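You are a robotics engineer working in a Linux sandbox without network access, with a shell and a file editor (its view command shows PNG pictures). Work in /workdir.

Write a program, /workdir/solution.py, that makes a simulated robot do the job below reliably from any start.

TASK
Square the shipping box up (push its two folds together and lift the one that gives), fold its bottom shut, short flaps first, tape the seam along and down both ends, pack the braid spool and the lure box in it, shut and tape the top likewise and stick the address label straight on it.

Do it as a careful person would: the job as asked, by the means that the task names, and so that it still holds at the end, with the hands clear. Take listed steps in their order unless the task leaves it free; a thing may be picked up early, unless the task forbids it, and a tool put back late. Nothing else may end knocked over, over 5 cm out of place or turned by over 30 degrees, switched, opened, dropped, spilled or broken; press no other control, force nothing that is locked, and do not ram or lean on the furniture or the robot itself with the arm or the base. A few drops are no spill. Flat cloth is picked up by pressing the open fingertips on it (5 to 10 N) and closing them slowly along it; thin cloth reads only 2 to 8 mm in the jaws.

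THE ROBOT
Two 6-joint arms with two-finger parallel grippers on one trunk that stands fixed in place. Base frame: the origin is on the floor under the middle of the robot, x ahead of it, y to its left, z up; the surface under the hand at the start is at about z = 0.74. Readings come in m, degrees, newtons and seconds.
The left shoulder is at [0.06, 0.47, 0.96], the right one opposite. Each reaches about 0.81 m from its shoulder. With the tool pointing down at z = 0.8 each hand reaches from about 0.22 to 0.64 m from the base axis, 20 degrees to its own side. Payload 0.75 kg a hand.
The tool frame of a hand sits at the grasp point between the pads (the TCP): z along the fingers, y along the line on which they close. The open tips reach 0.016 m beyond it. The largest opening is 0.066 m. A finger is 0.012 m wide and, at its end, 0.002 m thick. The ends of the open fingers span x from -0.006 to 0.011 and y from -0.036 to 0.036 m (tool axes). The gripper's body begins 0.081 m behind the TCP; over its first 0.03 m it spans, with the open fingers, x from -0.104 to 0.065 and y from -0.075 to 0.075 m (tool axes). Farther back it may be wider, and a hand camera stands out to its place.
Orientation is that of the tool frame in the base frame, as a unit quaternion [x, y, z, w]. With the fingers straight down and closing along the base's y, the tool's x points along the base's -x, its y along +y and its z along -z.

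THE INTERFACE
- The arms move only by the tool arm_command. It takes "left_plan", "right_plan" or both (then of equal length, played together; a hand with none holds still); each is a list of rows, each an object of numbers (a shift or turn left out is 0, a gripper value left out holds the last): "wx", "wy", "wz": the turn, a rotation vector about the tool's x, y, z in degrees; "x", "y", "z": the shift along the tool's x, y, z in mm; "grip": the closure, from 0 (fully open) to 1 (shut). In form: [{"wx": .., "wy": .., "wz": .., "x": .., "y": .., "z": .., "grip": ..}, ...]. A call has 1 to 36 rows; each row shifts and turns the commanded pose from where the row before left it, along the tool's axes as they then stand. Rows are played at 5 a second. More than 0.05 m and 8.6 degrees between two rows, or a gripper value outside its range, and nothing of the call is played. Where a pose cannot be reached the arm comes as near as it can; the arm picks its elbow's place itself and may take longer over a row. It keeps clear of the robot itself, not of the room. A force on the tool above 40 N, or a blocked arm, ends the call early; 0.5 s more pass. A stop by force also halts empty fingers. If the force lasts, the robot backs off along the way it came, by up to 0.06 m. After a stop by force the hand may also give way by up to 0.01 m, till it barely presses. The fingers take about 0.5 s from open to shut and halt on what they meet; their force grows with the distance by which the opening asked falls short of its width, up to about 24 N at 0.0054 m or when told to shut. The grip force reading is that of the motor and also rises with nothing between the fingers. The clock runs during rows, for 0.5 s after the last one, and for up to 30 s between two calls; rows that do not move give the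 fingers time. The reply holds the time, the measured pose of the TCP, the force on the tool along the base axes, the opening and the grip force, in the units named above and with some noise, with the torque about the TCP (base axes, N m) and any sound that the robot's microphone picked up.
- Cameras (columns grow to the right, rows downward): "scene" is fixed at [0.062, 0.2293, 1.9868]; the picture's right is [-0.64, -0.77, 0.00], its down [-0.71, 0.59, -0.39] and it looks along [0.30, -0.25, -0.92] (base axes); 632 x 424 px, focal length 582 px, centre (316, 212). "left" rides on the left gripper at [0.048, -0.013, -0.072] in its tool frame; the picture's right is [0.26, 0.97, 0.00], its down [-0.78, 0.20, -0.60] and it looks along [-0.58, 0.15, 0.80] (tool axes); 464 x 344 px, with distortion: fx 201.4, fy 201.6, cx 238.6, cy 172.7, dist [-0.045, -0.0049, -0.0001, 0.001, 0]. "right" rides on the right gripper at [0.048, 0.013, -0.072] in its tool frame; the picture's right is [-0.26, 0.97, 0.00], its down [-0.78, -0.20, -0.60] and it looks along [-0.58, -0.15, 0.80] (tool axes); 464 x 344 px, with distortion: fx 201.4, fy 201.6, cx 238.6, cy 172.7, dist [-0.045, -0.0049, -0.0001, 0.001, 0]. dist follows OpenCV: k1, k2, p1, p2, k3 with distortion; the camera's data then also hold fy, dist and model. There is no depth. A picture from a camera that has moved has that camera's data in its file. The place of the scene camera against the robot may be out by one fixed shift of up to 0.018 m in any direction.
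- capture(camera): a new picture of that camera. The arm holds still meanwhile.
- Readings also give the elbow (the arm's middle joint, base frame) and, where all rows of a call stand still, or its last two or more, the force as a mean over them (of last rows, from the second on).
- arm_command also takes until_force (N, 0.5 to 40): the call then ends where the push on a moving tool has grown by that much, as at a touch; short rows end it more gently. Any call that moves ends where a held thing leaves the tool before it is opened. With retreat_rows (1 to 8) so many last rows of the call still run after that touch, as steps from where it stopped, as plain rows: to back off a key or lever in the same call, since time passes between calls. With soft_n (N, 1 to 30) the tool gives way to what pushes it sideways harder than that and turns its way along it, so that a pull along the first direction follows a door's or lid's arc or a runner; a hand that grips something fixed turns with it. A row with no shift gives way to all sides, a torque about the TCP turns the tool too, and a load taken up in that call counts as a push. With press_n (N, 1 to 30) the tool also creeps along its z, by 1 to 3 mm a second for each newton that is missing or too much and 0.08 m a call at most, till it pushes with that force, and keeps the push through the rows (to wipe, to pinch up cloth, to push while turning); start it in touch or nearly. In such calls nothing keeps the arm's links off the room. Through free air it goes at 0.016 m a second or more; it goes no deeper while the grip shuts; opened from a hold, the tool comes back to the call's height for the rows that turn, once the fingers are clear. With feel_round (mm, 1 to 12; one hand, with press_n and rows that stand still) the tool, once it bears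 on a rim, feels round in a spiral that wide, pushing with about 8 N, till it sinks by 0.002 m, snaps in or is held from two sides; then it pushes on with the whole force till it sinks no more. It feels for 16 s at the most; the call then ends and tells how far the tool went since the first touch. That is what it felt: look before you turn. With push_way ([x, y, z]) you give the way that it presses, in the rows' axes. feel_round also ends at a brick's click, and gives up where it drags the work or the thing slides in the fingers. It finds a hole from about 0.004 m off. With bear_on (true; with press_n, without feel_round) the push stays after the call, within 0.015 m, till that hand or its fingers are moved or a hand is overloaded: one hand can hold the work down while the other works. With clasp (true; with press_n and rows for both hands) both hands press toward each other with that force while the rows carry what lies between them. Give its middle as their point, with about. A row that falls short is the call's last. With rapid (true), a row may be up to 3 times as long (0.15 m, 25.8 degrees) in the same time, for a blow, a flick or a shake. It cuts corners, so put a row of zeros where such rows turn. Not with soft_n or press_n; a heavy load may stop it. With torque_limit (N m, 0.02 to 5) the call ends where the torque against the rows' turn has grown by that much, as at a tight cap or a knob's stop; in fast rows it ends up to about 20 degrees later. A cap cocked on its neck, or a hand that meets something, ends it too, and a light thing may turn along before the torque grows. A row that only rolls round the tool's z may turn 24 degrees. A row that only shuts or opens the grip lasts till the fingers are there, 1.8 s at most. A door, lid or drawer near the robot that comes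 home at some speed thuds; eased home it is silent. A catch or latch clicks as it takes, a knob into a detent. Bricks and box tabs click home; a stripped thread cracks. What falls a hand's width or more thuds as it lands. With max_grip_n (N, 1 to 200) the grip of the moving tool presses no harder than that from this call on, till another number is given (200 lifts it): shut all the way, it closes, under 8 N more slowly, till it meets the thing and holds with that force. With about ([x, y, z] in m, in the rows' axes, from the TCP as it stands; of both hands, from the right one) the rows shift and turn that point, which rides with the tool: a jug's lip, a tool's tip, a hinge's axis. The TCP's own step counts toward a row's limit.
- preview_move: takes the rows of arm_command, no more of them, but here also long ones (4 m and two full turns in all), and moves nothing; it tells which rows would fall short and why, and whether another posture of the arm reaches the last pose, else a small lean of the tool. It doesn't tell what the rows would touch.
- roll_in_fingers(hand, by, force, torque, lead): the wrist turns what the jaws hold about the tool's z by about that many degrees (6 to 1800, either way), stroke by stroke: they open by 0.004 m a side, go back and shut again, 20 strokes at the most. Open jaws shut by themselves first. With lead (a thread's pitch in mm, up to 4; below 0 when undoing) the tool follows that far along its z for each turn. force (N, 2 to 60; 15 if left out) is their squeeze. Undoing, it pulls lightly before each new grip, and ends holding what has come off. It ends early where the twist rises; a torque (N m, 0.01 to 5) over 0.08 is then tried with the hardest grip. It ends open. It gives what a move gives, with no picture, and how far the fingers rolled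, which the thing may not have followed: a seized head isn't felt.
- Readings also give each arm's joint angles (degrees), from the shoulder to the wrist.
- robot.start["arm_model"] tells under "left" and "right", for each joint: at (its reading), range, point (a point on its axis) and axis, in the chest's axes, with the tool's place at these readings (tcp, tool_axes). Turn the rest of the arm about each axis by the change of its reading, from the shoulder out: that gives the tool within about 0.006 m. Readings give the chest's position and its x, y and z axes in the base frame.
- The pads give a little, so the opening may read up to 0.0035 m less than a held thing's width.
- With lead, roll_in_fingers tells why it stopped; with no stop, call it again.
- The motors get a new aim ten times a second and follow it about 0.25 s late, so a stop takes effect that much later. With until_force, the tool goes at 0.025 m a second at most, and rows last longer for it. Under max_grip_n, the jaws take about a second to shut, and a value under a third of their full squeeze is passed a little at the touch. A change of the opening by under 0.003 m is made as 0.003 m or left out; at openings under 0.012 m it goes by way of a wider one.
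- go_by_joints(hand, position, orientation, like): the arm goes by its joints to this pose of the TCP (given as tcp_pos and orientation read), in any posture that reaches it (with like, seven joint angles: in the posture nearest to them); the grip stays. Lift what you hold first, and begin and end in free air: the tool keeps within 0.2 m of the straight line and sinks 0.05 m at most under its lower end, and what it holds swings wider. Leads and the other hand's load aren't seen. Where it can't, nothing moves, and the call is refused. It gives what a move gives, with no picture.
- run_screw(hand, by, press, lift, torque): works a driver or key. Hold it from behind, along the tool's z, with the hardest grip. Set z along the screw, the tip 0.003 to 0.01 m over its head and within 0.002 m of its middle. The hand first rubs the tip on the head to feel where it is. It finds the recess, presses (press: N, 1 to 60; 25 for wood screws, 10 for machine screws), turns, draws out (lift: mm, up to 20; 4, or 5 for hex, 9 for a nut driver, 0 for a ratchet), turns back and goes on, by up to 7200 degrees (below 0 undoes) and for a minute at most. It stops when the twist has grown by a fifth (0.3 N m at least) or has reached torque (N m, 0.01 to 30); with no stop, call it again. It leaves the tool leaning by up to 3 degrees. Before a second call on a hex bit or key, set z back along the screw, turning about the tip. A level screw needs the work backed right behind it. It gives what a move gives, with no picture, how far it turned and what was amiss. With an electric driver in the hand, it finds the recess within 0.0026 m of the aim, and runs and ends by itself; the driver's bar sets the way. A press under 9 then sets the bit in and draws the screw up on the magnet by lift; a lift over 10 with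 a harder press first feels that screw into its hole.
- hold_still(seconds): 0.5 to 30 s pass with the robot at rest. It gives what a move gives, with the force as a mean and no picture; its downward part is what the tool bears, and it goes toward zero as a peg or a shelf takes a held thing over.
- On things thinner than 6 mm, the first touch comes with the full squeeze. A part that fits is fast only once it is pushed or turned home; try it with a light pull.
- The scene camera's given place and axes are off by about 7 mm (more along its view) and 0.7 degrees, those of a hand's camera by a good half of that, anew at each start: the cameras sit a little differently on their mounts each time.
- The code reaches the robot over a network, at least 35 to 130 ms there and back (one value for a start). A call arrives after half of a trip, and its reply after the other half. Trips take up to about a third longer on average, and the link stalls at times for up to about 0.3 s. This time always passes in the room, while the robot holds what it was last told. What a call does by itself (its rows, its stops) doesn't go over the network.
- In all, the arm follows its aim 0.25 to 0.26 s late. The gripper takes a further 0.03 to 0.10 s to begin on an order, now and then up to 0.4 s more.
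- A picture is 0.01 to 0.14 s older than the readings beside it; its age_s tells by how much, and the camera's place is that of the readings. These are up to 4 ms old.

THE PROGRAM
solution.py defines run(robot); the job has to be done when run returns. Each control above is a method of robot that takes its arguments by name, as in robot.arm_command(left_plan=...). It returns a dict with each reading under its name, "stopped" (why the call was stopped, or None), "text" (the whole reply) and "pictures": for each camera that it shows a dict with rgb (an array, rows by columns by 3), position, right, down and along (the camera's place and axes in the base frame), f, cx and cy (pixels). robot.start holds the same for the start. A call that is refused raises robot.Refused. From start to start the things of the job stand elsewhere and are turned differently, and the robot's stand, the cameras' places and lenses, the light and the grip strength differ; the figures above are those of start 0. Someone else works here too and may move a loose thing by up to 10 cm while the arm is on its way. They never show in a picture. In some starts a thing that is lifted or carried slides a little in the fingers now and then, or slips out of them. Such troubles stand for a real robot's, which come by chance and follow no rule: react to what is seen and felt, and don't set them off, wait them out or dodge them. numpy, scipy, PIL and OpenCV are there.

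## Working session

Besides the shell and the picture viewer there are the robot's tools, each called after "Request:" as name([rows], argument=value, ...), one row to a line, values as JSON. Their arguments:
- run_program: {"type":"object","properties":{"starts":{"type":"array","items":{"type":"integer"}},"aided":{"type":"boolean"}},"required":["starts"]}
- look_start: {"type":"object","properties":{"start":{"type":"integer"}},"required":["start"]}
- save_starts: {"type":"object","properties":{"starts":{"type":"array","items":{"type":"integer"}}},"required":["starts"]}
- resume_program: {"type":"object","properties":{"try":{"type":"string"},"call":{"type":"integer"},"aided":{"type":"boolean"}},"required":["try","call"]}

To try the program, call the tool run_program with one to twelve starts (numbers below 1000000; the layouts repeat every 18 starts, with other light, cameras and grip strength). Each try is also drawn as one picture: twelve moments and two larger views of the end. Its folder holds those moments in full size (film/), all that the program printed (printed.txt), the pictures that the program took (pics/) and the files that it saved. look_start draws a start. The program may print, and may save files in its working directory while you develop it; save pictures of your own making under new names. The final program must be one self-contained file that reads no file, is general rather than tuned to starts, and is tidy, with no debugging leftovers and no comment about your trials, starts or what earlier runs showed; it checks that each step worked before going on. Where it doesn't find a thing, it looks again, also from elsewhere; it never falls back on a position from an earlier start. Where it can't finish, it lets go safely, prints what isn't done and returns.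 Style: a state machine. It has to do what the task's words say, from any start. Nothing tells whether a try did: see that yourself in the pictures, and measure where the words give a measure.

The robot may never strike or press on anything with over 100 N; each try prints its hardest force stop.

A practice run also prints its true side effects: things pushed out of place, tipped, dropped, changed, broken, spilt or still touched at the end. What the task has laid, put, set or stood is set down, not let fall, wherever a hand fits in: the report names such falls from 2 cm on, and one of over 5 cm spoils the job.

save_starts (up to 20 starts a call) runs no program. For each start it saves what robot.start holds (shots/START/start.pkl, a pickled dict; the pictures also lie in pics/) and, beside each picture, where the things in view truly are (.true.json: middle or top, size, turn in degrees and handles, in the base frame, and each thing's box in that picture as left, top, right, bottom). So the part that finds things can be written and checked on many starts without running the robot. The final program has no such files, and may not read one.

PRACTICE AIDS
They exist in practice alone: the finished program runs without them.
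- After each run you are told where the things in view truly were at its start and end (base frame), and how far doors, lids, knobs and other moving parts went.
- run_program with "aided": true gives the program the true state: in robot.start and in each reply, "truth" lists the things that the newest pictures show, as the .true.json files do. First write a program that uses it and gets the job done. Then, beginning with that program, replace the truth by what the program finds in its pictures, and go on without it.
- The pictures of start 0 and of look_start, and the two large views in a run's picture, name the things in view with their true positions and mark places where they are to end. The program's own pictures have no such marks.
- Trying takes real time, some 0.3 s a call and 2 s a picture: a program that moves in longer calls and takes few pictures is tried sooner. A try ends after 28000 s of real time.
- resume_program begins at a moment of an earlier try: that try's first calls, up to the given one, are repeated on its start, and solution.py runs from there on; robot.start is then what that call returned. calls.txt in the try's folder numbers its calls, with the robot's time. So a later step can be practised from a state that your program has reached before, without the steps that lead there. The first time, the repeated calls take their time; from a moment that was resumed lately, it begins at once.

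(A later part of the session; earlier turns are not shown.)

Request:
run_program(starts=[272,273,274,275,276,277,278,279,280,281,282,283])

```text
start 272: the program ran to its end; ended at 1106 s after 569 calls; force stops 0; side effects: none; picture: runs/164_start272/film.png
truly, at the start (base frame, m): shipping box middle [0.4, -0.09, 0.742], turned -90.0 degrees; braid spool middle [0.418, 0.152, 0.76], turned -67.0 degrees; shipping box inside top [0.355, -0.09, 0.828], turned -90.0 degrees; lure box middle [0.254, 0.204, 0.757], turned 94.0 degrees; address label middle [0.52, 0.14, 0.815], turned -90.0 degrees; shipping box left bottom flap middle [0.31, -0.055, 0.749], turned to 0.0 degrees (shut 90.0, open 0.0); shipping box front bottom flap middle [0.306, -0.09, 0.742], turned to 0.0 degrees (shut 90.0, open 0.0); label feeder middle [0.546, 0.14, 0.777], turned -90.0 degrees; shipping box left wall middle [0.4, -0.055, 0.749], turned to 2.0 degrees (shut 90.0, open 0.0); shipping box back bottom flap middle [0.306, -0.26, 0.752], turned to 0.0 degrees (shut 90.0, open 0.0); shipping box back wall middle [0.4, -0.26, 0.752], turned to 178.0 degrees (shut 90.0, open 0.0); shipping box left top flap middle [0.49, -0.055, 0.749], turned to 0.0 degrees (shut 90.0, open 0.0); shipping box front top flap middle [0.494, -0.09, 0.742], turned to 0.0 degrees (shut 90.0, open 0.0); black crank grip middle [0.43, 0.485, 0.766], turned -90.0 degrees; shipping box back top flap middle [0.494, -0.26, 0.752], turned to 0.0 degrees (shut 90.0, open 0.0); gold cap nut middle [0.5, 0.5, 0.757], turned -90.0 degrees
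truly, at the end (base frame, m): address label middle [0.412, -0.066, 0.845], turned -128.0 degrees; black crank grip middle [0.43, 0.485, 0.766], turned -90.0 degrees; red tape gun middle [0.417, -0.493, 0.769], turned 9.0 degrees; flanged drag sleeve middle [0.43, 0.57, 0.759], turned -90.0 degrees; gold cap nut middle [0.5, 0.5, 0.757], turned -90.0 degrees; black drag washer middle [0.5, 0.57, 0.759], turned -90.0 degrees; parts board middle [0.505, 0.585, 0.751], turned -90.0 degrees; crank arm middle [0.573, 0.51, 0.772], turned -180.0 degrees
truly, parts that move: shipping box left bottom flap turns from 90 (shut) to 0 (open) degrees: 0 at the start, 0 to 144.1 on the way, 89.7 at the end; shipping box front bottom flap turns from 90 (shut) to 0 (open) degrees: 0 at the start, -11.4 to 90.3 on the way, 90 at the end; shipping box left wall turns from 90 (shut) to 0 (open) degrees: 2 at the start, 2 to 135 on the way, 88.1 at the end; shipping box back bottom flap turns from 90 (shut) to 0 (open) degrees: 0 at the start, -12.1 to 90.3 on the way, 90 at the end; shipping box back wall turns from 90 (shut) to 0 (open) degrees: 178 at the start, 45 to 178 on the way, 91.9 at the end; shipping box left top flap turns from 90 (shut) to 0 (open) degrees: 0 at the start, -1.6 to 143.1 on the way, 90 at the end; shipping box front top flap turns from 90 (shut) to 0 (open) degrees: 0 at the start, 0 to 90.3 on the way, 90.3 at the end; shipping box back top flap turns from 90 (shut) to 0 (open) degrees: 0 at the start, -1.7 to 90.3 on the way, 90.1 at the end
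The box is packed, taped and labelled.

start 273: the program ran to its end; ended at 1165 s after 598 calls; force stops 0; side effects: none; picture: runs/164_start273/film.png
truly, at the start (base frame, m): shipping box middle [0.4, -0.14, 0.742], turned -90.0 degrees; braid spool middle [0.383, 0.111, 0.76], turned -95.0 degrees; shipping box inside top [0.355, -0.14, 0.828], turned -90.0 degrees; lure box middle [0.283, 0.071, 0.757], turned 96.0 degrees; address label middle [0.52, 0.09, 0.815], turned -90.0 degrees; shipping box back bottom flap middle [0.306, -0.31, 0.752], turned to 0.0 degrees (shut 90.0, open 0.0); shipping box back wall middle [0.4, -0.31, 0.752], turned to 178.0 degrees (shut 90.0, open 0.0); shipping box front bottom flap middle [0.306, -0.14, 0.742], turned to 0.0 degrees (shut 90.0, open 0.0); shipping box left bottom flap middle [0.31, -0.105, 0.749], turned to 0.0 degrees (shut 90.0, open 0.0); shipping box left wall middle [0.4, -0.105, 0.749], turned to 2.0 degrees (shut 90.0, open 0.0); label feeder middle [0.546, 0.09, 0.777], turned -90.0 degrees; shipping box back top flap middle [0.494, -0.31, 0.752], turned to 0.0 degrees (shut 90.0, open 0.0); shipping box front top flap middle [0.494, -0.14, 0.742], turned to 0.0 degrees (shut 90.0, open 0.0); shipping box left top flap middle [0.49, -0.105, 0.749], turned to 0.0 degrees (shut 90.0, open 0.0); red tape gun middle [0.414, -0.541, 0.769], turned 10.0 degrees; black crank grip middle [0.43, 0.435, 0.766], turned -90.0 degrees
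truly, at the end (base frame, m): shipping box middle [0.42, -0.057, 0.792], turned -32.0 degrees; address label middle [0.396, -0.099, 0.845], turned -123.0 degrees; black crank grip middle [0.43, 0.435, 0.766], turned -90.0 degrees; flanged drag sleeve middle [0.43, 0.52, 0.759], turned -90.0 degrees; red tape gun middle [0.417, -0.544, 0.769], turned 10.0 degrees; gold cap nut middle [0.5, 0.45, 0.757], turned -90.0 degrees; black drag washer middle [0.5, 0.52, 0.759], turned -90.0 degrees; parts board middle [0.505, 0.535, 0.751], turned -90.0 degrees; crank arm middle [0.573, 0.46, 0.772], turned -180.0 degrees; shipping box back top flap middle [0.357, -0.171, 0.843], turned to 90.1 degrees (shut 90.0, open 0.0); shipping box back wall middle [0.334, -0.208, 0.792], turned to 92.2 degrees (shut 90.0, open 0.0); shipping box right top flap middle [0.443, -0.175, 0.839], turned to 90.0 degrees (shut 90.0, open 0.0)
truly, parts that move: shipping box back bottom flap turns from 90 (shut) to 0 (open) degrees: 0 at the start, -10.2 to 90.3 on the way, 90 at the end; shipping box back wall turns from 90 (shut) to 0 (open) degrees: 178 at the start, 45 to 178 on the way, 92.2 at the end; shipping box front bottom flap turns from 90 (shut) to 0 (open) degrees: 0 at the start, -10.3 to 90.3 on the way, 90 at the end; shipping box left bottom flap turns from 90 (shut) to 0 (open) degrees: 0 at the start, 0 to 144.2 on the way, 89.7 at the end; shipping box left wall turns from 90 (shut) to 0 (open) degrees: 2 at the start, 2 to 135 on the way, 87.8 at the end; shipping box back top flap turns from 90 (shut) to 0 (open) degrees: 0 at the start, -1.3 to 90.3 on the way, 90.1 at the end; shipping box front top flap turns from 90 (shut) to 0 (open) degrees: 0 at the start, -0.8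 to 90.3 on the way, 90.3 at the end; shipping box left top flap turns from 90 (shut) to 0 (open) degrees: 0 at the start, -1.5 to 144.2 on the way, 90 at the end
The box is packed, taped and labelled.

start 274: the program ran to its end; ended at 1257 s after 639 calls; force stops 0; side effects: none; picture: runs/164_start274/film.png
truly, at the start (base frame, m): shipping box middle [0.45, -0.09, 0.742], turned -90.0 degrees; braid spool middle [0.41, 0.085, 0.76], turned -173.0 degrees; shipping box inside top [0.405, -0.09, 0.828], turned -90.0 degrees; lure box middle [0.389, 0.234, 0.757], turned -20.0 degrees; address label middle [0.57, 0.14, 0.815], turned -90.0 degrees; shipping box front bottom flap middle [0.356, -0.09, 0.742], turned to 0.0 degrees (shut 90.0, open 0.0); shipping box left bottom flap middle [0.36, -0.055, 0.749], turned to 0.0 degrees (shut 90.0, open 0.0); shipping box back bottom flap middle [0.356, -0.26, 0.752], turned to 0.0 degrees (shut 90.0, open 0.0); shipping box left wall middle [0.45, -0.055, 0.749], turned to 2.0 degrees (shut 90.0, open 0.0); label feeder middle [0.596, 0.14, 0.777], turned -90.0 degrees; shipping box back wall middle [0.45, -0.26, 0.752], turned to 178.0 degrees (shut 90.0, open 0.0); shipping box left top flap middle [0.54, -0.055, 0.749], turned to 0.0 degrees (shut 90.0, open 0.0); shipping box front top flap middle [0.544, -0.09, 0.742], turned to 0.0 degrees (shut 90.0, open 0.0); shipping box back top flap middle [0.544, -0.26, 0.752], turned to 0.0 degrees (shut 90.0, open 0.0); black crank grip middle [0.48, 0.485, 0.766], turned -90.0 degrees; gold cap nut middle [0.55, 0.5, 0.757], turned -90.0 degrees
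truly, at the end (base frame, m): shipping box middle [0.443, -0.027, 0.792], turned -33.0 degrees; address label middle [0.421, -0.067, 0.845], turned -124.0 degrees; black crank grip middle [0.48, 0.485, 0.766], turned -90.0 degrees; red tape gun middle [0.475, -0.509, 0.769], turned 5.0 degrees; flanged drag sleeve middle [0.48, 0.57, 0.759], turned -90.0 degrees; gold cap nut middle [0.55, 0.5, 0.757], turned -90.0 degrees; black drag washer middle [0.55, 0.57, 0.759], turned -90.0 degrees; parts board middle [0.555, 0.585, 0.751], turned -90.0 degrees; crank arm middle [0.623, 0.51, 0.772], turned 180.0 degrees
truly, parts that move: shipping box front bottom flap turns from 90 (shut) to 0 (open) degrees: 0 at the start, -11.1 to 90.3 on the way, 90 at the end; shipping box left bottom flap turns from 90 (shut) to 0 (open) degrees: 0 at the start, 0 to 144.2 on the way, 89.7 at the end; shipping box back bottom flap turns from 90 (shut) to 0 (open) degrees: 0 at the start, -11.8 to 90.3 on the way, 90 at the end; shipping box left wall turns from 90 (shut) to 0 (open) degrees: 2 at the start, 2 to 135 on the way, 88 at the end; shipping box back wall turns from 90 (shut) to 0 (open) degrees: 178 at the start, 45 to 178 on the way, 92 at the end; shipping box left top flap turns from 90 (shut) to 0 (open) degrees: 0 at the start, -1.4 to 143.5 on the way, 90 at the end; shipping box front top flap turns from 90 (shut) to 0 (open) degrees: 0 at the start, 0 to 90.3 on the way, 90.3 at the end; shipping box back top flap turns from 90 (shut) to 0 (open) degrees: 0 at the start, -2.1 to 90.3 on the way, 90.2 at the end
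The box is packed, taped and labelled.

start 275: the program ran to its end; ended at 1171 s after 607 calls; force stops 0; side effects: none; picture: runs/164_start275/film.png
truly, at the start (base frame, m): shipping box middle [0.385, -0.166, 0.742], turned -77.0 degrees; braid spool middle [0.399, 0.04, 0.76], turned 93.0 degrees; shipping box inside top [0.341, -0.176, 0.828], turned -77.0 degrees; lure box middle [0.338, 0.146, 0.757], turned -33.0 degrees; address label middle [0.56, 0.111, 0.815], turned -92.0 degrees; shipping box left wall middle [0.377, -0.132, 0.749], turned to 2.0 degrees (shut 90.0, open 0.0); shipping box left bottom flap middle [0.289, -0.152, 0.749], turned to 0.0 degrees (shut 90.0, open 0.0); shipping box front bottom flap middle [0.293, -0.187, 0.742], turned to 0.0 degrees (shut 90.0, open 0.0); shipping box back wall middle [0.423, -0.332, 0.752], turned to 178.0 degrees (shut 90.0, open 0.0); shipping box left top flap middle [0.464, -0.112, 0.749], turned to 0.0 degrees (shut 90.0, open 0.0); shipping box front top flap middle [0.476, -0.145, 0.742], turned to 0.0 degrees (shut 90.0, open 0.0); shipping box back bottom flap middle [0.331, -0.353, 0.752], turned to 0.0 degrees (shut 90.0, open 0.0); shipping box back top flap middle [0.514, -0.311, 0.752], turned to 0.0 degrees (shut 90.0, open 0.0); leaflet middle [0.725, -0.243, 0.873], turned -92.0 degrees; red tape gun middle [0.414, -0.545, 0.769], turned 7.0 degrees; label feeder middle [0.586, 0.11, 0.777], turned -92.0 degrees
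truly, at the end (base frame, m): shipping box middle [0.443, -0.016, 0.792], turned -35.0 degrees; address label middle [0.418, -0.061, 0.845], turned -128.0 degrees; black crank grip middle [0.43, 0.435, 0.766], turned -90.0 degrees; flanged drag sleeve middle [0.43, 0.52, 0.759], turned -90.0 degrees; red tape gun middle [0.425, -0.558, 0.769], turned 4.0 degrees; gold cap nut middle [0.5, 0.45, 0.757], turned -90.0 degrees; black drag washer middle [0.5, 0.52, 0.759], turned -90.0 degrees; parts board middle [0.505, 0.535, 0.751], turned -90.0 degrees; crank arm middle [0.573, 0.46, 0.772], turned 180.0 degrees
truly, parts that move: shipping box left wall turns from 90 (shut) to 0 (open) degrees: 2 at the start, 2 to 135 on the way, 88.1 at the end; shipping box left bottom flap turns from 90 (shut) to 0 (open) degrees: 0 at the start, 0 to 144.4 on the way, 89.7 at the end; shipping box front bottom flap turns from 90 (shut) to 0 (open) degrees: 0 at the start, -10.5 to 90.3 on the way, 90 at the end; shipping box back wall turns from 90 (shut) to 0 (open) degrees: 178 at the start, 45 to 178 on the way, 91.9 at the end; shipping box left top flap turns from 90 (shut) to 0 (open) degrees: 0 at the start, -1.3 to 143.6 on the way, 90 at the end; shipping box front top flap turns from 90 (shut) to 0 (open) degrees: 0 at the start, -0.6 to 90.3 on the way, 90.3 at the end; shipping box back bottom flap turns from 90 (shut) to 0 (open) degrees: 0 at the start, -11.3 to 90.3 on the way, 90 at the end; shipping box back top flap turns from 90 (shut) to 0 (open) degrees: 0 at the start, -2.1 to 90.3 on the way, 90.2 at the end
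The box is packed, taped and labelled.

start 276: the program ran to its end; ended at 1139 s after 579 calls; force stops 0; side effects: none; picture: runs/164_start276/film.png
truly, at the start (base frame, m): shipping box middle [0.329, -0.102, 0.742], turned -75.0 degrees; braid spool middle [0.303, 0.188, 0.76], turned 84.0 degrees; shipping box inside top [0.286, -0.114, 0.828], turned -75.0 degrees; lure box middle [0.405, 0.12, 0.757], turned -109.0 degrees; address label middle [0.552, 0.164, 0.815], turned -93.0 degrees; shipping box left wall middle [0.32, -0.069, 0.749], turned to 2.0 degrees (shut 90.0, open 0.0); shipping box left bottom flap middle [0.233, -0.092, 0.749], turned to 0.0 degrees (shut 90.0, open 0.0); shipping box left top flap middle [0.407, -0.045, 0.749], turned to 0.0 degrees (shut 90.0, open 0.0); shipping box front bottom flap middle [0.239, -0.127, 0.742], turned to 0.0 degrees (shut 90.0, open 0.0); shipping box front top flap middle [0.42, -0.078, 0.742], turned to 0.0 degrees (shut 90.0, open 0.0); label feeder middle [0.578, 0.163, 0.777], turned -93.0 degrees; shipping box back wall middle [0.374, -0.266, 0.752], turned to 178.0 degrees (shut 90.0, open 0.0); shipping box back bottom flap middle [0.283, -0.291, 0.752], turned to 0.0 degrees (shut 90.0, open 0.0); shipping box back top flap middle [0.464, -0.242, 0.752], turned to 0.0 degrees (shut 90.0, open 0.0); black crank grip middle [0.43, 0.485, 0.766], turned -90.0 degrees; leaflet middle [0.713, -0.15, 0.873], turned -94.0 degrees
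truly, at the end (base frame, m): address label middle [0.414, -0.077, 0.845], turned -124.0 degrees; black crank grip middle [0.43, 0.485, 0.766], turned -90.0 degrees; red tape gun middle [0.43, -0.532, 0.769], turned -1.0 degrees; flanged drag sleeve middle [0.43, 0.57, 0.759], turned -90.0 degrees; gold cap nut middle [0.5, 0.5, 0.757], turned -90.0 degrees; black drag washer middle [0.5, 0.57, 0.759], turned -90.0 degrees; parts board middle [0.505, 0.585, 0.751], turned -90.0 degrees; crank arm middle [0.573, 0.51, 0.772], turned 180.0 degrees; shipping box back wall middle [0.346, -0.184, 0.792], turned to 92.1 degrees (shut 90.0, open 0.0); shipping box back top flap middle [0.37, -0.148, 0.843], turned to 90.1 degrees (shut 90.0, open 0.0)
truly, parts that move: shipping box left wall turns from 90 (shut) to 0 (open) degrees: 2 at the start, 2 to 135 on the way, 87.9 at the end; shipping box left bottom flap turns from 90 (shut) to 0 (open) degrees: 0 at the start, 0 to 144.1 on the way, 89.7 at the end; shipping box left top flap turns from 90 (shut) to 0 (open) degrees: 0 at the start, -1.5 to 144.1 on the way, 90 at the end; shipping box front bottom flap turns from 90 (shut) to 0 (open) degrees: 0 at the start, -11.4 to 90.3 on the way, 90 at the end; shipping box front top flap turns from 90 (shut) to 0 (open) degrees: 0 at the start, 0 to 90.3 on the way, 90.3 at the end; shipping box back wall turns from 90 (shut) to 0 (open) degrees: 178 at the start, 45 to 178 on the way, 92.1 at the end; shipping box back bottom flap turns from 90 (shut) to 0 (open) degrees: 0 at the start, -12.7 to 90.3 on the way, 90 at the end; shipping box back top flap turns from 90 (shut) to 0 (open) degrees: 0 at the start, -1.4 to 90.3 on the way, 90.1 at the end
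The box is packed, taped and labelled.

start 277: the program ran to its end; ended at 1096 s after 579 calls; force stops 0; side effects: none; picture: runs/164_start277/film.png
truly, at the start (base frame, m): shipping box middle [0.4, -0.09, 0.742], turned -90.0 degrees; braid spool middle [0.394, 0.173, 0.76], turned -99.0 degrees; shipping box inside top [0.355, -0.09, 0.828], turned -90.0 degrees; lure box middle [0.249, 0.2, 0.757], turned 90.0 degrees; address label middle [0.52, 0.14, 0.815], turned -90.0 degrees; shipping box left bottom flap middle [0.31, -0.055, 0.749], turned to 0.0 degrees (shut 90.0, open 0.0); shipping box front bottom flap middle [0.306, -0.09, 0.742], turned to 0.0 degrees (shut 90.0, open 0.0); shipping box left wall middle [0.4, -0.055, 0.749], turned to 2.0 degrees (shut 90.0, open 0.0); shipping box back bottom flap middle [0.306, -0.26, 0.752], turned to 0.0 degrees (shut 90.0, open 0.0); shipping box back wall middle [0.4, -0.26, 0.752], turned to 178.0 degrees (shut 90.0, open 0.0); shipping box left top flap middle [0.49, -0.055, 0.749], turned to 0.0 degrees (shut 90.0, open 0.0); shipping box front top flap middle [0.494, -0.09, 0.742], turned to 0.0 degrees (shut 90.0, open 0.0); label feeder middle [0.546, 0.14, 0.777], turned -90.0 degrees; shipping box right bottom flap middle [0.31, -0.295, 0.745], turned to -0.0 degrees (shut 90.0, open 0.0); shipping box right wall middle [0.4, -0.295, 0.745], turned to 2.0 degrees (shut 90.0, open 0.0); shipping box back top flap middle [0.494, -0.26, 0.752], turned to 0.0 degrees (shut 90.0, open 0.0)
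truly, at the end (base frame, m): address label middle [0.417, -0.068, 0.845], turned -123.0 degrees; black crank grip middle [0.43, 0.485, 0.766], turned -90.0 degrees; red tape gun middle [0.418, -0.494, 0.769], turned 10.0 degrees; flanged drag sleeve middle [0.43, 0.57, 0.759], turned -90.0 degrees; gold cap nut middle [0.5, 0.5, 0.757], turned -90.0 degrees; black drag washer middle [0.5, 0.57, 0.759], turned -90.0 degrees; parts board middle [0.505, 0.585, 0.751], turned -90.0 degrees; crank arm middle [0.573, 0.51, 0.772], turned -180.0 degrees
truly, parts that move: shipping box left bottom flap turns from 90 (shut) to 0 (open) degrees: 0 at the start, 0 to 144.3 on the way, 89.7 at the end; shipping box front bottom flap turns from 90 (shut) to 0 (open) degrees: 0 at the start, -8.8 to 90.3 on the way, 90 at the end; shipping box left wall turns from 90 (shut) to 0 (open) degrees: 2 at the start, 2 to 133.2 on the way, 88 at the end; shipping box back bottom flap turns from 90 (shut) to 0 (open) degrees: 0 at the start, -10.3 to 90.3 on the way, 90 at the end; shipping box back wall turns from 90 (shut) to 0 (open) degrees: 178 at the start, 46.8 to 178 on the way, 92 at the end; shipping box left top flap turns from 90 (shut) to 0 (open) degrees: 0 at the start, -1.3 to 143.7 on the way, 90 at the end; shipping box front top flap turns from 90 (shut) to 0 (open) degrees: 0 at the start, -0.4 to 90.3 on the way, 90.3 at the end; shipping box right bottom flap turns from 90 (shut) to 0 (open) degrees: -0 at the start, -0 to 142.8 on the way, 89.7 at the end
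The box is packed, taped and labelled.

start 278: the program ran to its end; ended at 1422 s after 761 calls; force stops 0; side effects: none; picture: runs/164_start278/film.png
truly, at the start (base frame, m): shipping box middle [0.45, -0.14, 0.742], turned -90.0 degrees; braid spool middle [0.464, 0.036, 0.76], turned 100.0 degrees; shipping box inside top [0.405, -0.14, 0.828], turned -90.0 degrees; lure box middle [0.363, 0.125, 0.757], turned -11.0 degrees; address label middle [0.57, 0.09, 0.815], turned -90.0 degrees; shipping box back bottom flap middle [0.356, -0.31, 0.752], turned to 0.0 degrees (shut 90.0, open 0.0); shipping box front bottom flap middle [0.356, -0.14, 0.742], turned to 0.0 degrees (shut 90.0, open 0.0); shipping box left bottom flap middle [0.36, -0.105, 0.749], turned to 0.0 degrees (shut 90.0, open 0.0); shipping box back wall middle [0.45, -0.31, 0.752], turned to 178.0 degrees (shut 90.0, open 0.0); shipping box left wall middle [0.45, -0.105, 0.749], turned to 2.0 degrees (shut 90.0, open 0.0); shipping box back top flap middle [0.544, -0.31, 0.752], turned to 0.0 degrees (shut 90.0, open 0.0); shipping box front top flap middle [0.544, -0.14, 0.742], turned to 0.0 degrees (shut 90.0, open 0.0); shipping box left top flap middle [0.54, -0.105, 0.749], turned to 0.0 degrees (shut 90.0, open 0.0); label feeder middle [0.596, 0.09, 0.777], turned -90.0 degrees; red tape gun middle [0.464, -0.541, 0.769], turned 10.0 degrees; leaflet middle [0.784, -0.225, 0.873], turned -90.0 degrees
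truly, at the end (base frame, m): shipping box middle [0.417, -0.059, 0.792], turned -28.0 degrees; address label middle [0.396, -0.1, 0.845], turned -119.0 degrees; black crank grip middle [0.48, 0.435, 0.766], turned -90.0 degrees; red tape gun middle [0.465, -0.544, 0.769], turned 10.0 degrees; flanged drag sleeve middle [0.48, 0.52, 0.759], turned -90.0 degrees; gold cap nut middle [0.55, 0.45, 0.757], turned -90.0 degrees; black drag washer middle [0.55, 0.52, 0.759], turned -90.0 degrees; parts board middle [0.555, 0.535, 0.751], turned -90.0 degrees; shipping box back wall middle [0.341, -0.214, 0.792], turned to 91.9 degrees (shut 90.0, open 0.0); shipping box back top flap middle [0.361, -0.176, 0.843], turned to 90.1 degrees (shut 90.0, open 0.0); crank arm middle [0.623, 0.46, 0.772], turned -180.0 degrees; shipping box right top flap middle [0.448, -0.175, 0.839], turned to 90.0 degrees (shut 90.0, open 0.0)
truly, parts that move: shipping box back bottom flap turns from 90 (shut) to 0 (open) degrees: 0 at the start, -12.3 to 90.3 on the way, 90 at the end; shipping box front bottom flap turns from 90 (shut) to 0 (open) degrees: 0 at the start, -11.1 to 90.3 on the way, 90 at the end; shipping box left bottom flap turns from 90 (shut) to 0 (open) degrees: 0 at the start, 0 to 143.7 on the way, 89.7 at the end; shipping box back wall turns from 90 (shut) to 0 (open) degrees: 178 at the start, 45 to 178 on the way, 91.9 at the end; shipping box left wall turns from 90 (shut) to 0 (open) degrees: 2 at the start, 2 to 135 on the way, 88.1 at the end; shipping box back top flap turns from 90 (shut) to 0 (open) degrees: 0 at the start, -1.9 to 90.3 on the way, 90.1 at the end; shipping box front top flap turns from 90 (shut) to 0 (open) degrees: 0 at the start, -0.5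 to 90.3 on the way, 90.3 at the end; shipping box left top flap turns from 90 (shut) to 0 (open) degrees: 0 at the start, -1.6 to 143.1 on the way, 90 at the end
Trouble in put_item_back: stopped in row 10 (left hand): the held thing left the tool; the commanded pose is now the measured one
The box is packed, taped and labelled.

start 279: the program ran to its end; ended at 1088 s after 578 calls; force stops 0; side effects: none; picture: runs/164_start279/film.png
truly, at the start (base frame, m): shipping box middle [0.342, -0.052, 0.742], turned -74.0 degrees; braid spool middle [0.404, 0.209, 0.76], turned 34.0 degrees; shipping box inside top [0.299, -0.065, 0.828], turned -74.0 degrees; lure box middle [0.3, 0.275, 0.757], turned 68.0 degrees; address label middle [0.563, 0.175, 0.815], turned -92.0 degrees; shipping box left bottom flap middle [0.246, -0.044, 0.749], turned to 0.0 degrees (shut 90.0, open 0.0); shipping box left wall middle [0.332, -0.019, 0.749], turned to 2.0 degrees (shut 90.0, open 0.0); shipping box front bottom flap middle [0.252, -0.078, 0.742], turned to 0.0 degrees (shut 90.0, open 0.0); shipping box left top flap middle [0.418, 0.006, 0.749], turned to 0.0 degrees (shut 90.0, open 0.0); shipping box front top flap middle [0.432, -0.026, 0.742], turned to 0.0 degrees (shut 90.0, open 0.0); shipping box back bottom flap middle [0.299, -0.242, 0.752], turned to 0.0 degrees (shut 90.0, open 0.0); shipping box back wall middle [0.389, -0.216, 0.752], turned to 178.0 degrees (shut 90.0, open 0.0); shipping box back top flap middle [0.479, -0.19, 0.752], turned to 0.0 degrees (shut 90.0, open 0.0); label feeder middle [0.589, 0.174, 0.777], turned -92.0 degrees; black crank grip middle [0.43, 0.535, 0.766], turned -90.0 degrees
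truly, at the end (base frame, m): address label middle [0.422, -0.074, 0.845], turned -124.0 degrees; black crank grip middle [0.43, 0.535, 0.766], turned -90.0 degrees; red tape gun middle [0.424, -0.413, 0.769], turned -3.0 degrees; gold cap nut middle [0.5, 0.55, 0.757], turned -90.0 degrees; black drag washer middle [0.5, 0.62, 0.759], turned -90.0 degrees; crank arm middle [0.573, 0.56, 0.772], turned 180.0 degrees; parts board middle [0.505, 0.635, 0.751], turned -90.0 degrees; shipping box back wall middle [0.355, -0.179, 0.792], turned to 92.1 degrees (shut 90.0, open 0.0); shipping box back top flap middle [0.378, -0.143, 0.843], turned to 90.1 degrees (shut 90.0, open 0.0)
truly, parts that move: shipping box left bottom flap turns from 90 (shut) to 0 (open) degrees: 0 at the start, 0 to 144.5 on the way, 89.7 at the end; shipping box left wall turns from 90 (shut) to 0 (open) degrees: 2 at the start, 2 to 135 on the way, 87.9 at the end; shipping box front bottom flap turns from 90 (shut) to 0 (open) degrees: 0 at the start, -11.6 to 90.3 on the way, 90 at the end; shipping box left top flap turns from 90 (shut) to 0 (open) degrees: 0 at the start, -1.6 to 143.6 on the way, 90 at the end; shipping box front top flap turns from 90 (shut) to 0 (open) degrees: 0 at the start, 0 to 90.3 on the way, 90.3 at the end; shipping box back bottom flap turns from 90 (shut) to 0 (open) degrees: 0 at the start, -12.3 to 90.3 on the way, 90 at the end; shipping box back wall turns from 90 (shut) to 0 (open) degrees: 178 at the start, 45 to 178 on the way, 92.1 at the end; shipping box back top flap turns from 90 (shut) to 0 (open) degrees: 0 at the start, -1.5 to 90.3 on the way, 90.1 at the end
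The box is packed, taped and labelled.

start 280: the program ran to its end; ended at 1169 s after 599 calls; force stops 0; side effects: none; picture: runs/164_start280/film.png
truly, at the start (base frame, m): shipping box middle [0.379, -0.121, 0.742], turned -81.0 degrees; braid spool middle [0.368, 0.204, 0.76], turned 61.0 degrees; shipping box inside top [0.335, -0.128, 0.828], turned -81.0 degrees; lure box middle [0.349, 0.106, 0.757], turned -4.0 degrees; address label middle [0.513, 0.147, 0.815], turned -73.0 degrees; shipping box left bottom flap middle [0.285, -0.1, 0.749], turned to 0.0 degrees (shut 90.0, open 0.0); shipping box front bottom flap middle [0.287, -0.136, 0.742], turned to 0.0 degrees (shut 90.0, open 0.0); shipping box left wall middle [0.374, -0.087, 0.749], turned to 2.0 degrees (shut 90.0, open 0.0); shipping box left top flap middle [0.463, -0.073, 0.749], turned to 0.0 degrees (shut 90.0, open 0.0); shipping box back bottom flap middle [0.312, -0.304, 0.752], turned to 0.0 degrees (shut 90.0, open 0.0); shipping box front top flap middle [0.472, -0.107, 0.742], turned to 0.0 degrees (shut 90.0, open 0.0); shipping box back wall middle [0.405, -0.289, 0.752], turned to 178.0 degrees (shut 90.0, open 0.0); shipping box back top flap middle [0.498, -0.275, 0.752], turned to 0.0 degrees (shut 90.0, open 0.0); label feeder middle [0.538, 0.154, 0.777], turned -73.0 degrees; leaflet middle [0.711, -0.171, 0.873], turned -89.0 degrees; black crank grip middle [0.43, 0.485, 0.766], turned -90.0 degrees
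truly, at the end (base frame, m): address label middle [0.413, -0.1, 0.845], turned -124.0 degrees; black crank grip middle [0.43, 0.485, 0.766], turned -90.0 degrees; flanged drag sleeve middle [0.43, 0.57, 0.759], turned -90.0 degrees; gold cap nut middle [0.5, 0.5, 0.757], turned -90.0 degrees; red tape gun middle [0.493, -0.5, 0.769], turned 10.0 degrees; black drag washer middle [0.5, 0.57, 0.759], turned -90.0 degrees; parts board middle [0.505, 0.585, 0.751], turned -90.0 degrees; crank arm middle [0.573, 0.51, 0.772], turned 180.0 degrees; shipping box back wall middle [0.345, -0.207, 0.792], turned to 92.0 degrees (shut 90.0, open 0.0); shipping box back top flap middle [0.369, -0.171, 0.843], turned to 90.1 degrees (shut 90.0, open 0.0); label feeder middle [0.538, 0.154, 0.777], turned -73.0 degrees; shipping box right top flap middle [0.455, -0.177, 0.839], turned to 90.0 degrees (shut 90.0, open 0.0)
truly, parts that move: shipping box left bottom flap turns from 90 (shut) to 0 (open) degrees: 0 at the start, 0 to 144.2 on the way, 89.7 at the end; shipping box front bottom flap turns from 90 (shut) to 0 (open) degrees: 0 at the start, -10.9 to 90.3 on the way, 90 at the end; shipping box left wall turns from 90 (shut) to 0 (open) degrees: 2 at the start, 2 to 135 on the way, 88 at the end; shipping box left top flap turns from 90 (shut) to 0 (open) degrees: 0 at the start, -1.2 to 143.3 on the way, 90 at the end; shipping box back bottom flap turns from 90 (shut) to 0 (open) degrees: 0 at the start, -12.4 to 90.3 on the way, 90 at the end; shipping box front top flap turns from 90 (shut) to 0 (open) degrees: 0 at the start, 0 to 90.3 on the way, 90.3 at the end; shipping box back wall turns from 90 (shut) to 0 (open) degrees: 178 at the start, 45 to 178 on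 the way, 92 at the end; shipping box back top flap turns from 90 (shut) to 0 (open) degrees: 0 at the start, -1.2 to 90.3 on the way, 90.1 at the end
The box is packed, taped and labelled.

start 281: the program ran to its end; ended at 1168 s after 588 calls; force stops 0; side effects: none; picture: runs/164_start281/film.png
truly, at the start (base frame, m): shipping box middle [0.45, -0.14, 0.742], turned -90.0 degrees; braid spool middle [0.493, 0.155, 0.76], turned 89.0 degrees; shipping box inside top [0.405, -0.14, 0.828], turned -90.0 degrees; lure box middle [0.323, 0.164, 0.757], turned -91.0 degrees; address label middle [0.57, 0.09, 0.815], turned -90.0 degrees; shipping box left bottom flap middle [0.36, -0.105, 0.749], turned to 0.0 degrees (shut 90.0, open 0.0); label feeder middle [0.596, 0.09, 0.777], turned -90.0 degrees; shipping box front bottom flap middle [0.356, -0.14, 0.742], turned to 0.0 degrees (shut 90.0, open 0.0); shipping box left wall middle [0.45, -0.105, 0.749], turned to 2.0 degrees (shut 90.0, open 0.0); shipping box back bottom flap middle [0.356, -0.31, 0.752], turned to 0.0 degrees (shut 90.0, open 0.0); shipping box right bottom flap middle [0.36, -0.345, 0.745], turned to -0.0 degrees (shut 90.0, open 0.0); shipping box back wall middle [0.45, -0.31, 0.752], turned to 178.0 degrees (shut 90.0, open 0.0); shipping box left top flap middle [0.54, -0.105, 0.749], turned to 0.0 degrees (shut 90.0, open 0.0); shipping box right wall middle [0.45, -0.345, 0.745], turned to 2.0 degrees (shut 90.0, open 0.0); shipping box front top flap middle [0.544, -0.14, 0.742], turned to 0.0 degrees (shut 90.0, open 0.0); shipping box back top flap middle [0.544, -0.31, 0.752], turned to 0.0 degrees (shut 90.0, open 0.0)
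truly, at the end (base frame, m): shipping box middle [0.437, -0.03, 0.792], turned -34.0 degrees; address label middle [0.412, -0.07, 0.845], turned -124.0 degrees; black crank grip middle [0.48, 0.435, 0.766], turned -90.0 degrees; flanged drag sleeve middle [0.48, 0.52, 0.759], turned -90.0 degrees; red tape gun middle [0.471, -0.544, 0.769], turned 10.0 degrees; gold cap nut middle [0.55, 0.45, 0.757], turned -90.0 degrees; black drag washer middle [0.55, 0.52, 0.759], turned -90.0 degrees; parts board middle [0.555, 0.535, 0.751], turned -90.0 degrees; crank arm middle [0.623, 0.46, 0.772], turned 180.0 degrees
truly, parts that move: shipping box left bottom flap turns from 90 (shut) to 0 (open) degrees: 0 at the start, 0 to 144.1 on the way, 89.7 at the end; shipping box front bottom flap turns from 90 (shut) to 0 (open) degrees: 0 at the start, -10.6 to 90.3 on the way, 90 at the end; shipping box left wall turns from 90 (shut) to 0 (open) degrees: 2 at the start, 2 to 135 on the way, 88.3 at the end; shipping box back bottom flap turns from 90 (shut) to 0 (open) degrees: 0 at the start, -11.9 to 90.3 on the way, 90 at the end; shipping box right bottom flap turns from 90 (shut) to 0 (open) degrees: -0 at the start, -0 to 142.6 on the way, 89.7 at the end; shipping box back wall turns from 90 (shut) to 0 (open) degrees: 178 at the start, 45 to 178 on the way, 91.7 at the end; shipping box left top flap turns from 90 (shut) to 0 (open) degrees: 0 at the start, -1.5 to 142.5 on the way, 90 at the end; shipping box right wall turns from 90 (shut) to 0 (open) degrees: 2 at the start, 2 to 135 on the way, 88.3 at the end
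The box is packed, taped and labelled.

start 282: the program ran to its end; ended at 1169 s after 606 calls; force stops 0; side effects: none; picture: runs/164_start282/film.png
truly, at the start (base frame, m): shipping box middle [0.401, -0.121, 0.742], turned -77.0 degrees; braid spool middle [0.388, 0.063, 0.76], turned -5.0 degrees; shipping box inside top [0.357, -0.131, 0.828], turned -77.0 degrees; lure box middle [0.528, 0.182, 0.757], turned -97.0 degrees; address label middle [0.654, 0.146, 0.815], turned -72.0 degrees; shipping box left bottom flap middle [0.305, -0.108, 0.749], turned to 0.0 degrees (shut 90.0, open 0.0); shipping box front bottom flap middle [0.309, -0.143, 0.742], turned to 0.0 degrees (shut 90.0, open 0.0); shipping box left wall middle [0.392, -0.087, 0.749], turned to 2.0 degrees (shut 90.0, open 0.0); shipping box back bottom flap middle [0.349, -0.308, 0.752], turned to 0.0 degrees (shut 90.0, open 0.0); shipping box back wall middle [0.44, -0.286, 0.752], turned to 178.0 degrees (shut 90.0, open 0.0); shipping box left top flap middle [0.48, -0.066, 0.749], turned to 0.0 degrees (shut 90.0, open 0.0); shipping box front top flap middle [0.492, -0.099, 0.742], turned to 0.0 degrees (shut 90.0, open 0.0); shipping box back top flap middle [0.531, -0.265, 0.752], turned to 0.0 degrees (shut 90.0, open 0.0); label feeder middle [0.678, 0.154, 0.777], turned -72.0 degrees
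truly, at the end (base frame, m): shipping box middle [0.432, -0.023, 0.792], turned -33.0 degrees; address label middle [0.412, -0.069, 0.845], turned -123.0 degrees; black crank grip middle [0.53, 0.485, 0.766], turned -90.0 degrees; flanged drag sleeve middle [0.53, 0.57, 0.759], turned -90.0 degrees; gold cap nut middle [0.6, 0.5, 0.757], turned -90.0 degrees; black drag washer middle [0.6, 0.57, 0.759], turned -90.0 degrees
truly, parts that move: shipping box left bottom flap turns from 90 (shut) to 0 (open) degrees: 0 at the start, 0 to 144.5 on the way, 89.7 at the end; shipping box front bottom flap turns from 90 (shut) to 0 (open) degrees: 0 at the start, -9.9 to 90.3 on the way, 90 at the end; shipping box left wall turns from 90 (shut) to 0 (open) degrees: 2 at the start, 2 to 135 on the way, 87.8 at the end; shipping box back bottom flap turns from 90 (shut) to 0 (open) degrees: 0 at the start, -11.1 to 90.3 on the way, 90 at the end; shipping box back wall turns from 90 (shut) to 0 (open) degrees: 178 at the start, 45 to 178 on the way, 92.2 at the end; shipping box left top flap turns from 90 (shut) to 0 (open) degrees: 0 at the start, -1 to 143.5 on the way, 90 at the end; shipping box front top flap turns from 90 (shut) to 0 (open) degrees: 0 at the start, -1.1 to 90.3 on the way, 90.3 at the end; shipping box back top flap turns from 90 (shut) to 0 (open) degrees: 0 at the start, -1.7 to 90.3 on the way, 90.2 at the end
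The box is packed, taped and labelled.

start 283: the program ran to its end; ended at 1336 s after 700 calls; force stops 0; side effects: none; picture: runs/164_start283/film.png
truly, at the start (base frame, m): braid spool middle [0.429, 0.101, 0.76], turned 48.0 degrees; shipping box inside top [0.414, -0.137, 0.828], turned -84.0 degrees; lure box middle [0.316, 0.144, 0.757], turned 75.0 degrees; address label middle [0.55, 0.08, 0.815], turned -87.0 degrees; shipping box left bottom flap middle [0.366, -0.107, 0.749], turned to 0.0 degrees (shut 90.0, open 0.0); shipping box front bottom flap middle [0.365, -0.142, 0.742], turned to 0.0 degrees (shut 90.0, open 0.0); shipping box left wall middle [0.455, -0.097, 0.749], turned to 2.0 degrees (shut 90.0, open 0.0); shipping box back bottom flap middle [0.383, -0.311, 0.752], turned to 0.0 degrees (shut 90.0, open 0.0); label feeder middle [0.576, 0.081, 0.777], turned -87.0 degrees; shipping box back wall middle [0.476, -0.301, 0.752], turned to 178.0 degrees (shut 90.0, open 0.0); shipping box left top flap middle [0.545, -0.088, 0.749], turned to 0.0 degrees (shut 90.0, open 0.0); shipping box front top flap middle [0.552, -0.123, 0.742], turned to 0.0 degrees (shut 90.0, open 0.0); shipping box back top flap middle [0.569, -0.292, 0.752], turned to 0.0 degrees (shut 90.0, open 0.0); black crank grip middle [0.48, 0.435, 0.766], turned -90.0 degrees
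truly, at the end (base frame, m): shipping box middle [0.392, -0.061, 0.792], turned -21.0 degrees; address label middle [0.38, -0.108, 0.845], turned -111.0 degrees; black crank grip middle [0.48, 0.435, 0.766], turned -90.0 degrees; red tape gun middle [0.447, -0.522, 0.769], turned 14.0 degrees; flanged drag sleeve middle [0.48, 0.52, 0.759], turned -90.0 degrees; gold cap nut middle [0.55, 0.45, 0.757], turned -90.0 degrees; black drag washer middle [0.55, 0.52, 0.759], turned -90.0 degrees; shipping box back wall middle [0.336, -0.226, 0.792], turned to 92.1 degrees (shut 90.0, open 0.0); shipping box back top flap middle [0.351, -0.185, 0.843], turned to 90.0 degrees (shut 90.0, open 0.0); parts board middle [0.555, 0.535, 0.751], turned -90.0 degrees; crank arm middle [0.623, 0.46, 0.772], turned 180.0 degrees; shipping box right top flap middle [0.437, -0.173, 0.839], turned to 90.0 degrees (shut 90.0, open 0.0)
truly, parts that move: shipping box left bottom flap turns from 90 (shut) to 0 (open) degrees: 0 at the start, 0 to 143.8 on the way, 89.7 at the end; shipping box front bottom flap turns from 90 (shut) to 0 (open) degrees: 0 at the start, -11.6 to 90.3 on the way, 90 at the end; shipping box left wall turns from 90 (shut) to 0 (open) degrees: 2 at the start, 2 to 135 on the way, 87.9 at the end; shipping box back bottom flap turns from 90 (shut) to 0 (open) degrees: 0 at the start, -12.4 to 90.3 on the way, 90 at the end; shipping box back wall turns from 90 (shut) to 0 (open) degrees: 178 at the start, 45 to 178 on the way, 92.1 at the end; shipping box left top flap turns from 90 (shut) to 0 (open) degrees: 0 at the start, -1.5 to 143.6 on the way, 90 at the end; shipping box front top flap turns from 90 (shut) to 0 (open) degrees: 0 at the start, -0.1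 to 90.3 on the way, 90.3 at the end; shipping box back top flap turns from 90 (shut) to 0 (open) degrees: 0 at the start, -1.4 to 90.3 on the way, 90 at the end
The box is packed, taped and labelled.
```

```bash
cd /workdir; cat /tmp/sheet.py /tmp/ends.py; python3 /tmp/sheet.py 164 $(seq 272 283); python3 /tmp/ends.py 164 $(seq 272 277); cp /tmp/ends.png /tmp/ends1.png; python3 /tmp/ends.py 164 $(seq 278 283); ls runs/164_start278/film
```

```text
import sys,glob
from PIL import Image, ImageDraw
tr=sys.argv[1]; starts=[int(s) for s in sys.argv[2:]]
ims=[]
for s in starts:
    f=sorted(glob.glob(f'runs/{tr}_start{s}/film/*.png'))[-1]
    im=Image.open(f).convert('RGB')
    print(s,im.size)
    w,h=im.size
    c=im.crop((int(w*0.36),int(h*0.22),int(w*0.70),int(h*0.72))).resize((400,394),Image.LANCZOS)
    ImageDraw.Draw(c).text((4,4),str(s),fill=(255,0,0))
    ims.append(c)
W=4; H=(len(ims)+W-1)//W
sh=Image.new('RGB',(400*W,394*H))
for i,c in enumerate(ims): sh.paste(c,((i%W)*400,(i//W)*394))
sh.save('/tmp/sheet.png')
import sys,glob,os
from PIL import Image, ImageDraw
tr=sys.argv[1]; starts=[int(s) for s in sys.argv[2:]]
rows=[]
for s in starts:
    fs=sorted(glob.glob(f'runs/{tr}_start{s}/pics/*.png'),key=lambda f:int(os.path.basename(f).split('_')[0]))
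    k=[os.path.basename(f).split('_')[1][0] for f in fs]
    row=[]
    for i in range(6,len(fs)-2):
        if ''.join(k[i:i+3])=='slr' and ''.join(k[i-5:i])=='rrrrr' and i>40:
            for j in (1,2):
                im=Image.open(fs[i+j]).convert('RGB').resize((280,208))
                ImageDraw.Draw(im).text((4,4),f'{s} {os.path.basename(fs[i+j])}',fill=(255,0,0))
                row.append(im)
    rows.append(row); print(s,len(row)//2)
W=max(len(r) for r in rows)
sh=Image.new('RGB',(280*W,208*len(rows)))
for y,r in enumerate(rows):
    for x,im in enumerate(r): sh.paste(im,(x*280,y*208))
sh.save('/tmp/ends.png')
272 (640, 400)
273 (640, 400)
274 (640, 400)
275 (640, 400)
276 (640, 400)
277 (640, 400)
278 (640, 400)
279 (640, 400)
280 (640, 400)
281 (640, 400)
282 (640, 400)
283 (640, 400)
272 2
273 2
274 2
275 2
276 2
277 2
278 2
279 2
280 2
281 2
282 2
283 3
00_0s.png
01_114s.png
02_311s.png
03_532s.png
04_765s.png
05_884s.png
06_980s.png
07_1033s.png
08_1258s.png
09_1319s.png
10_1387s.png
11_1422s.png
```

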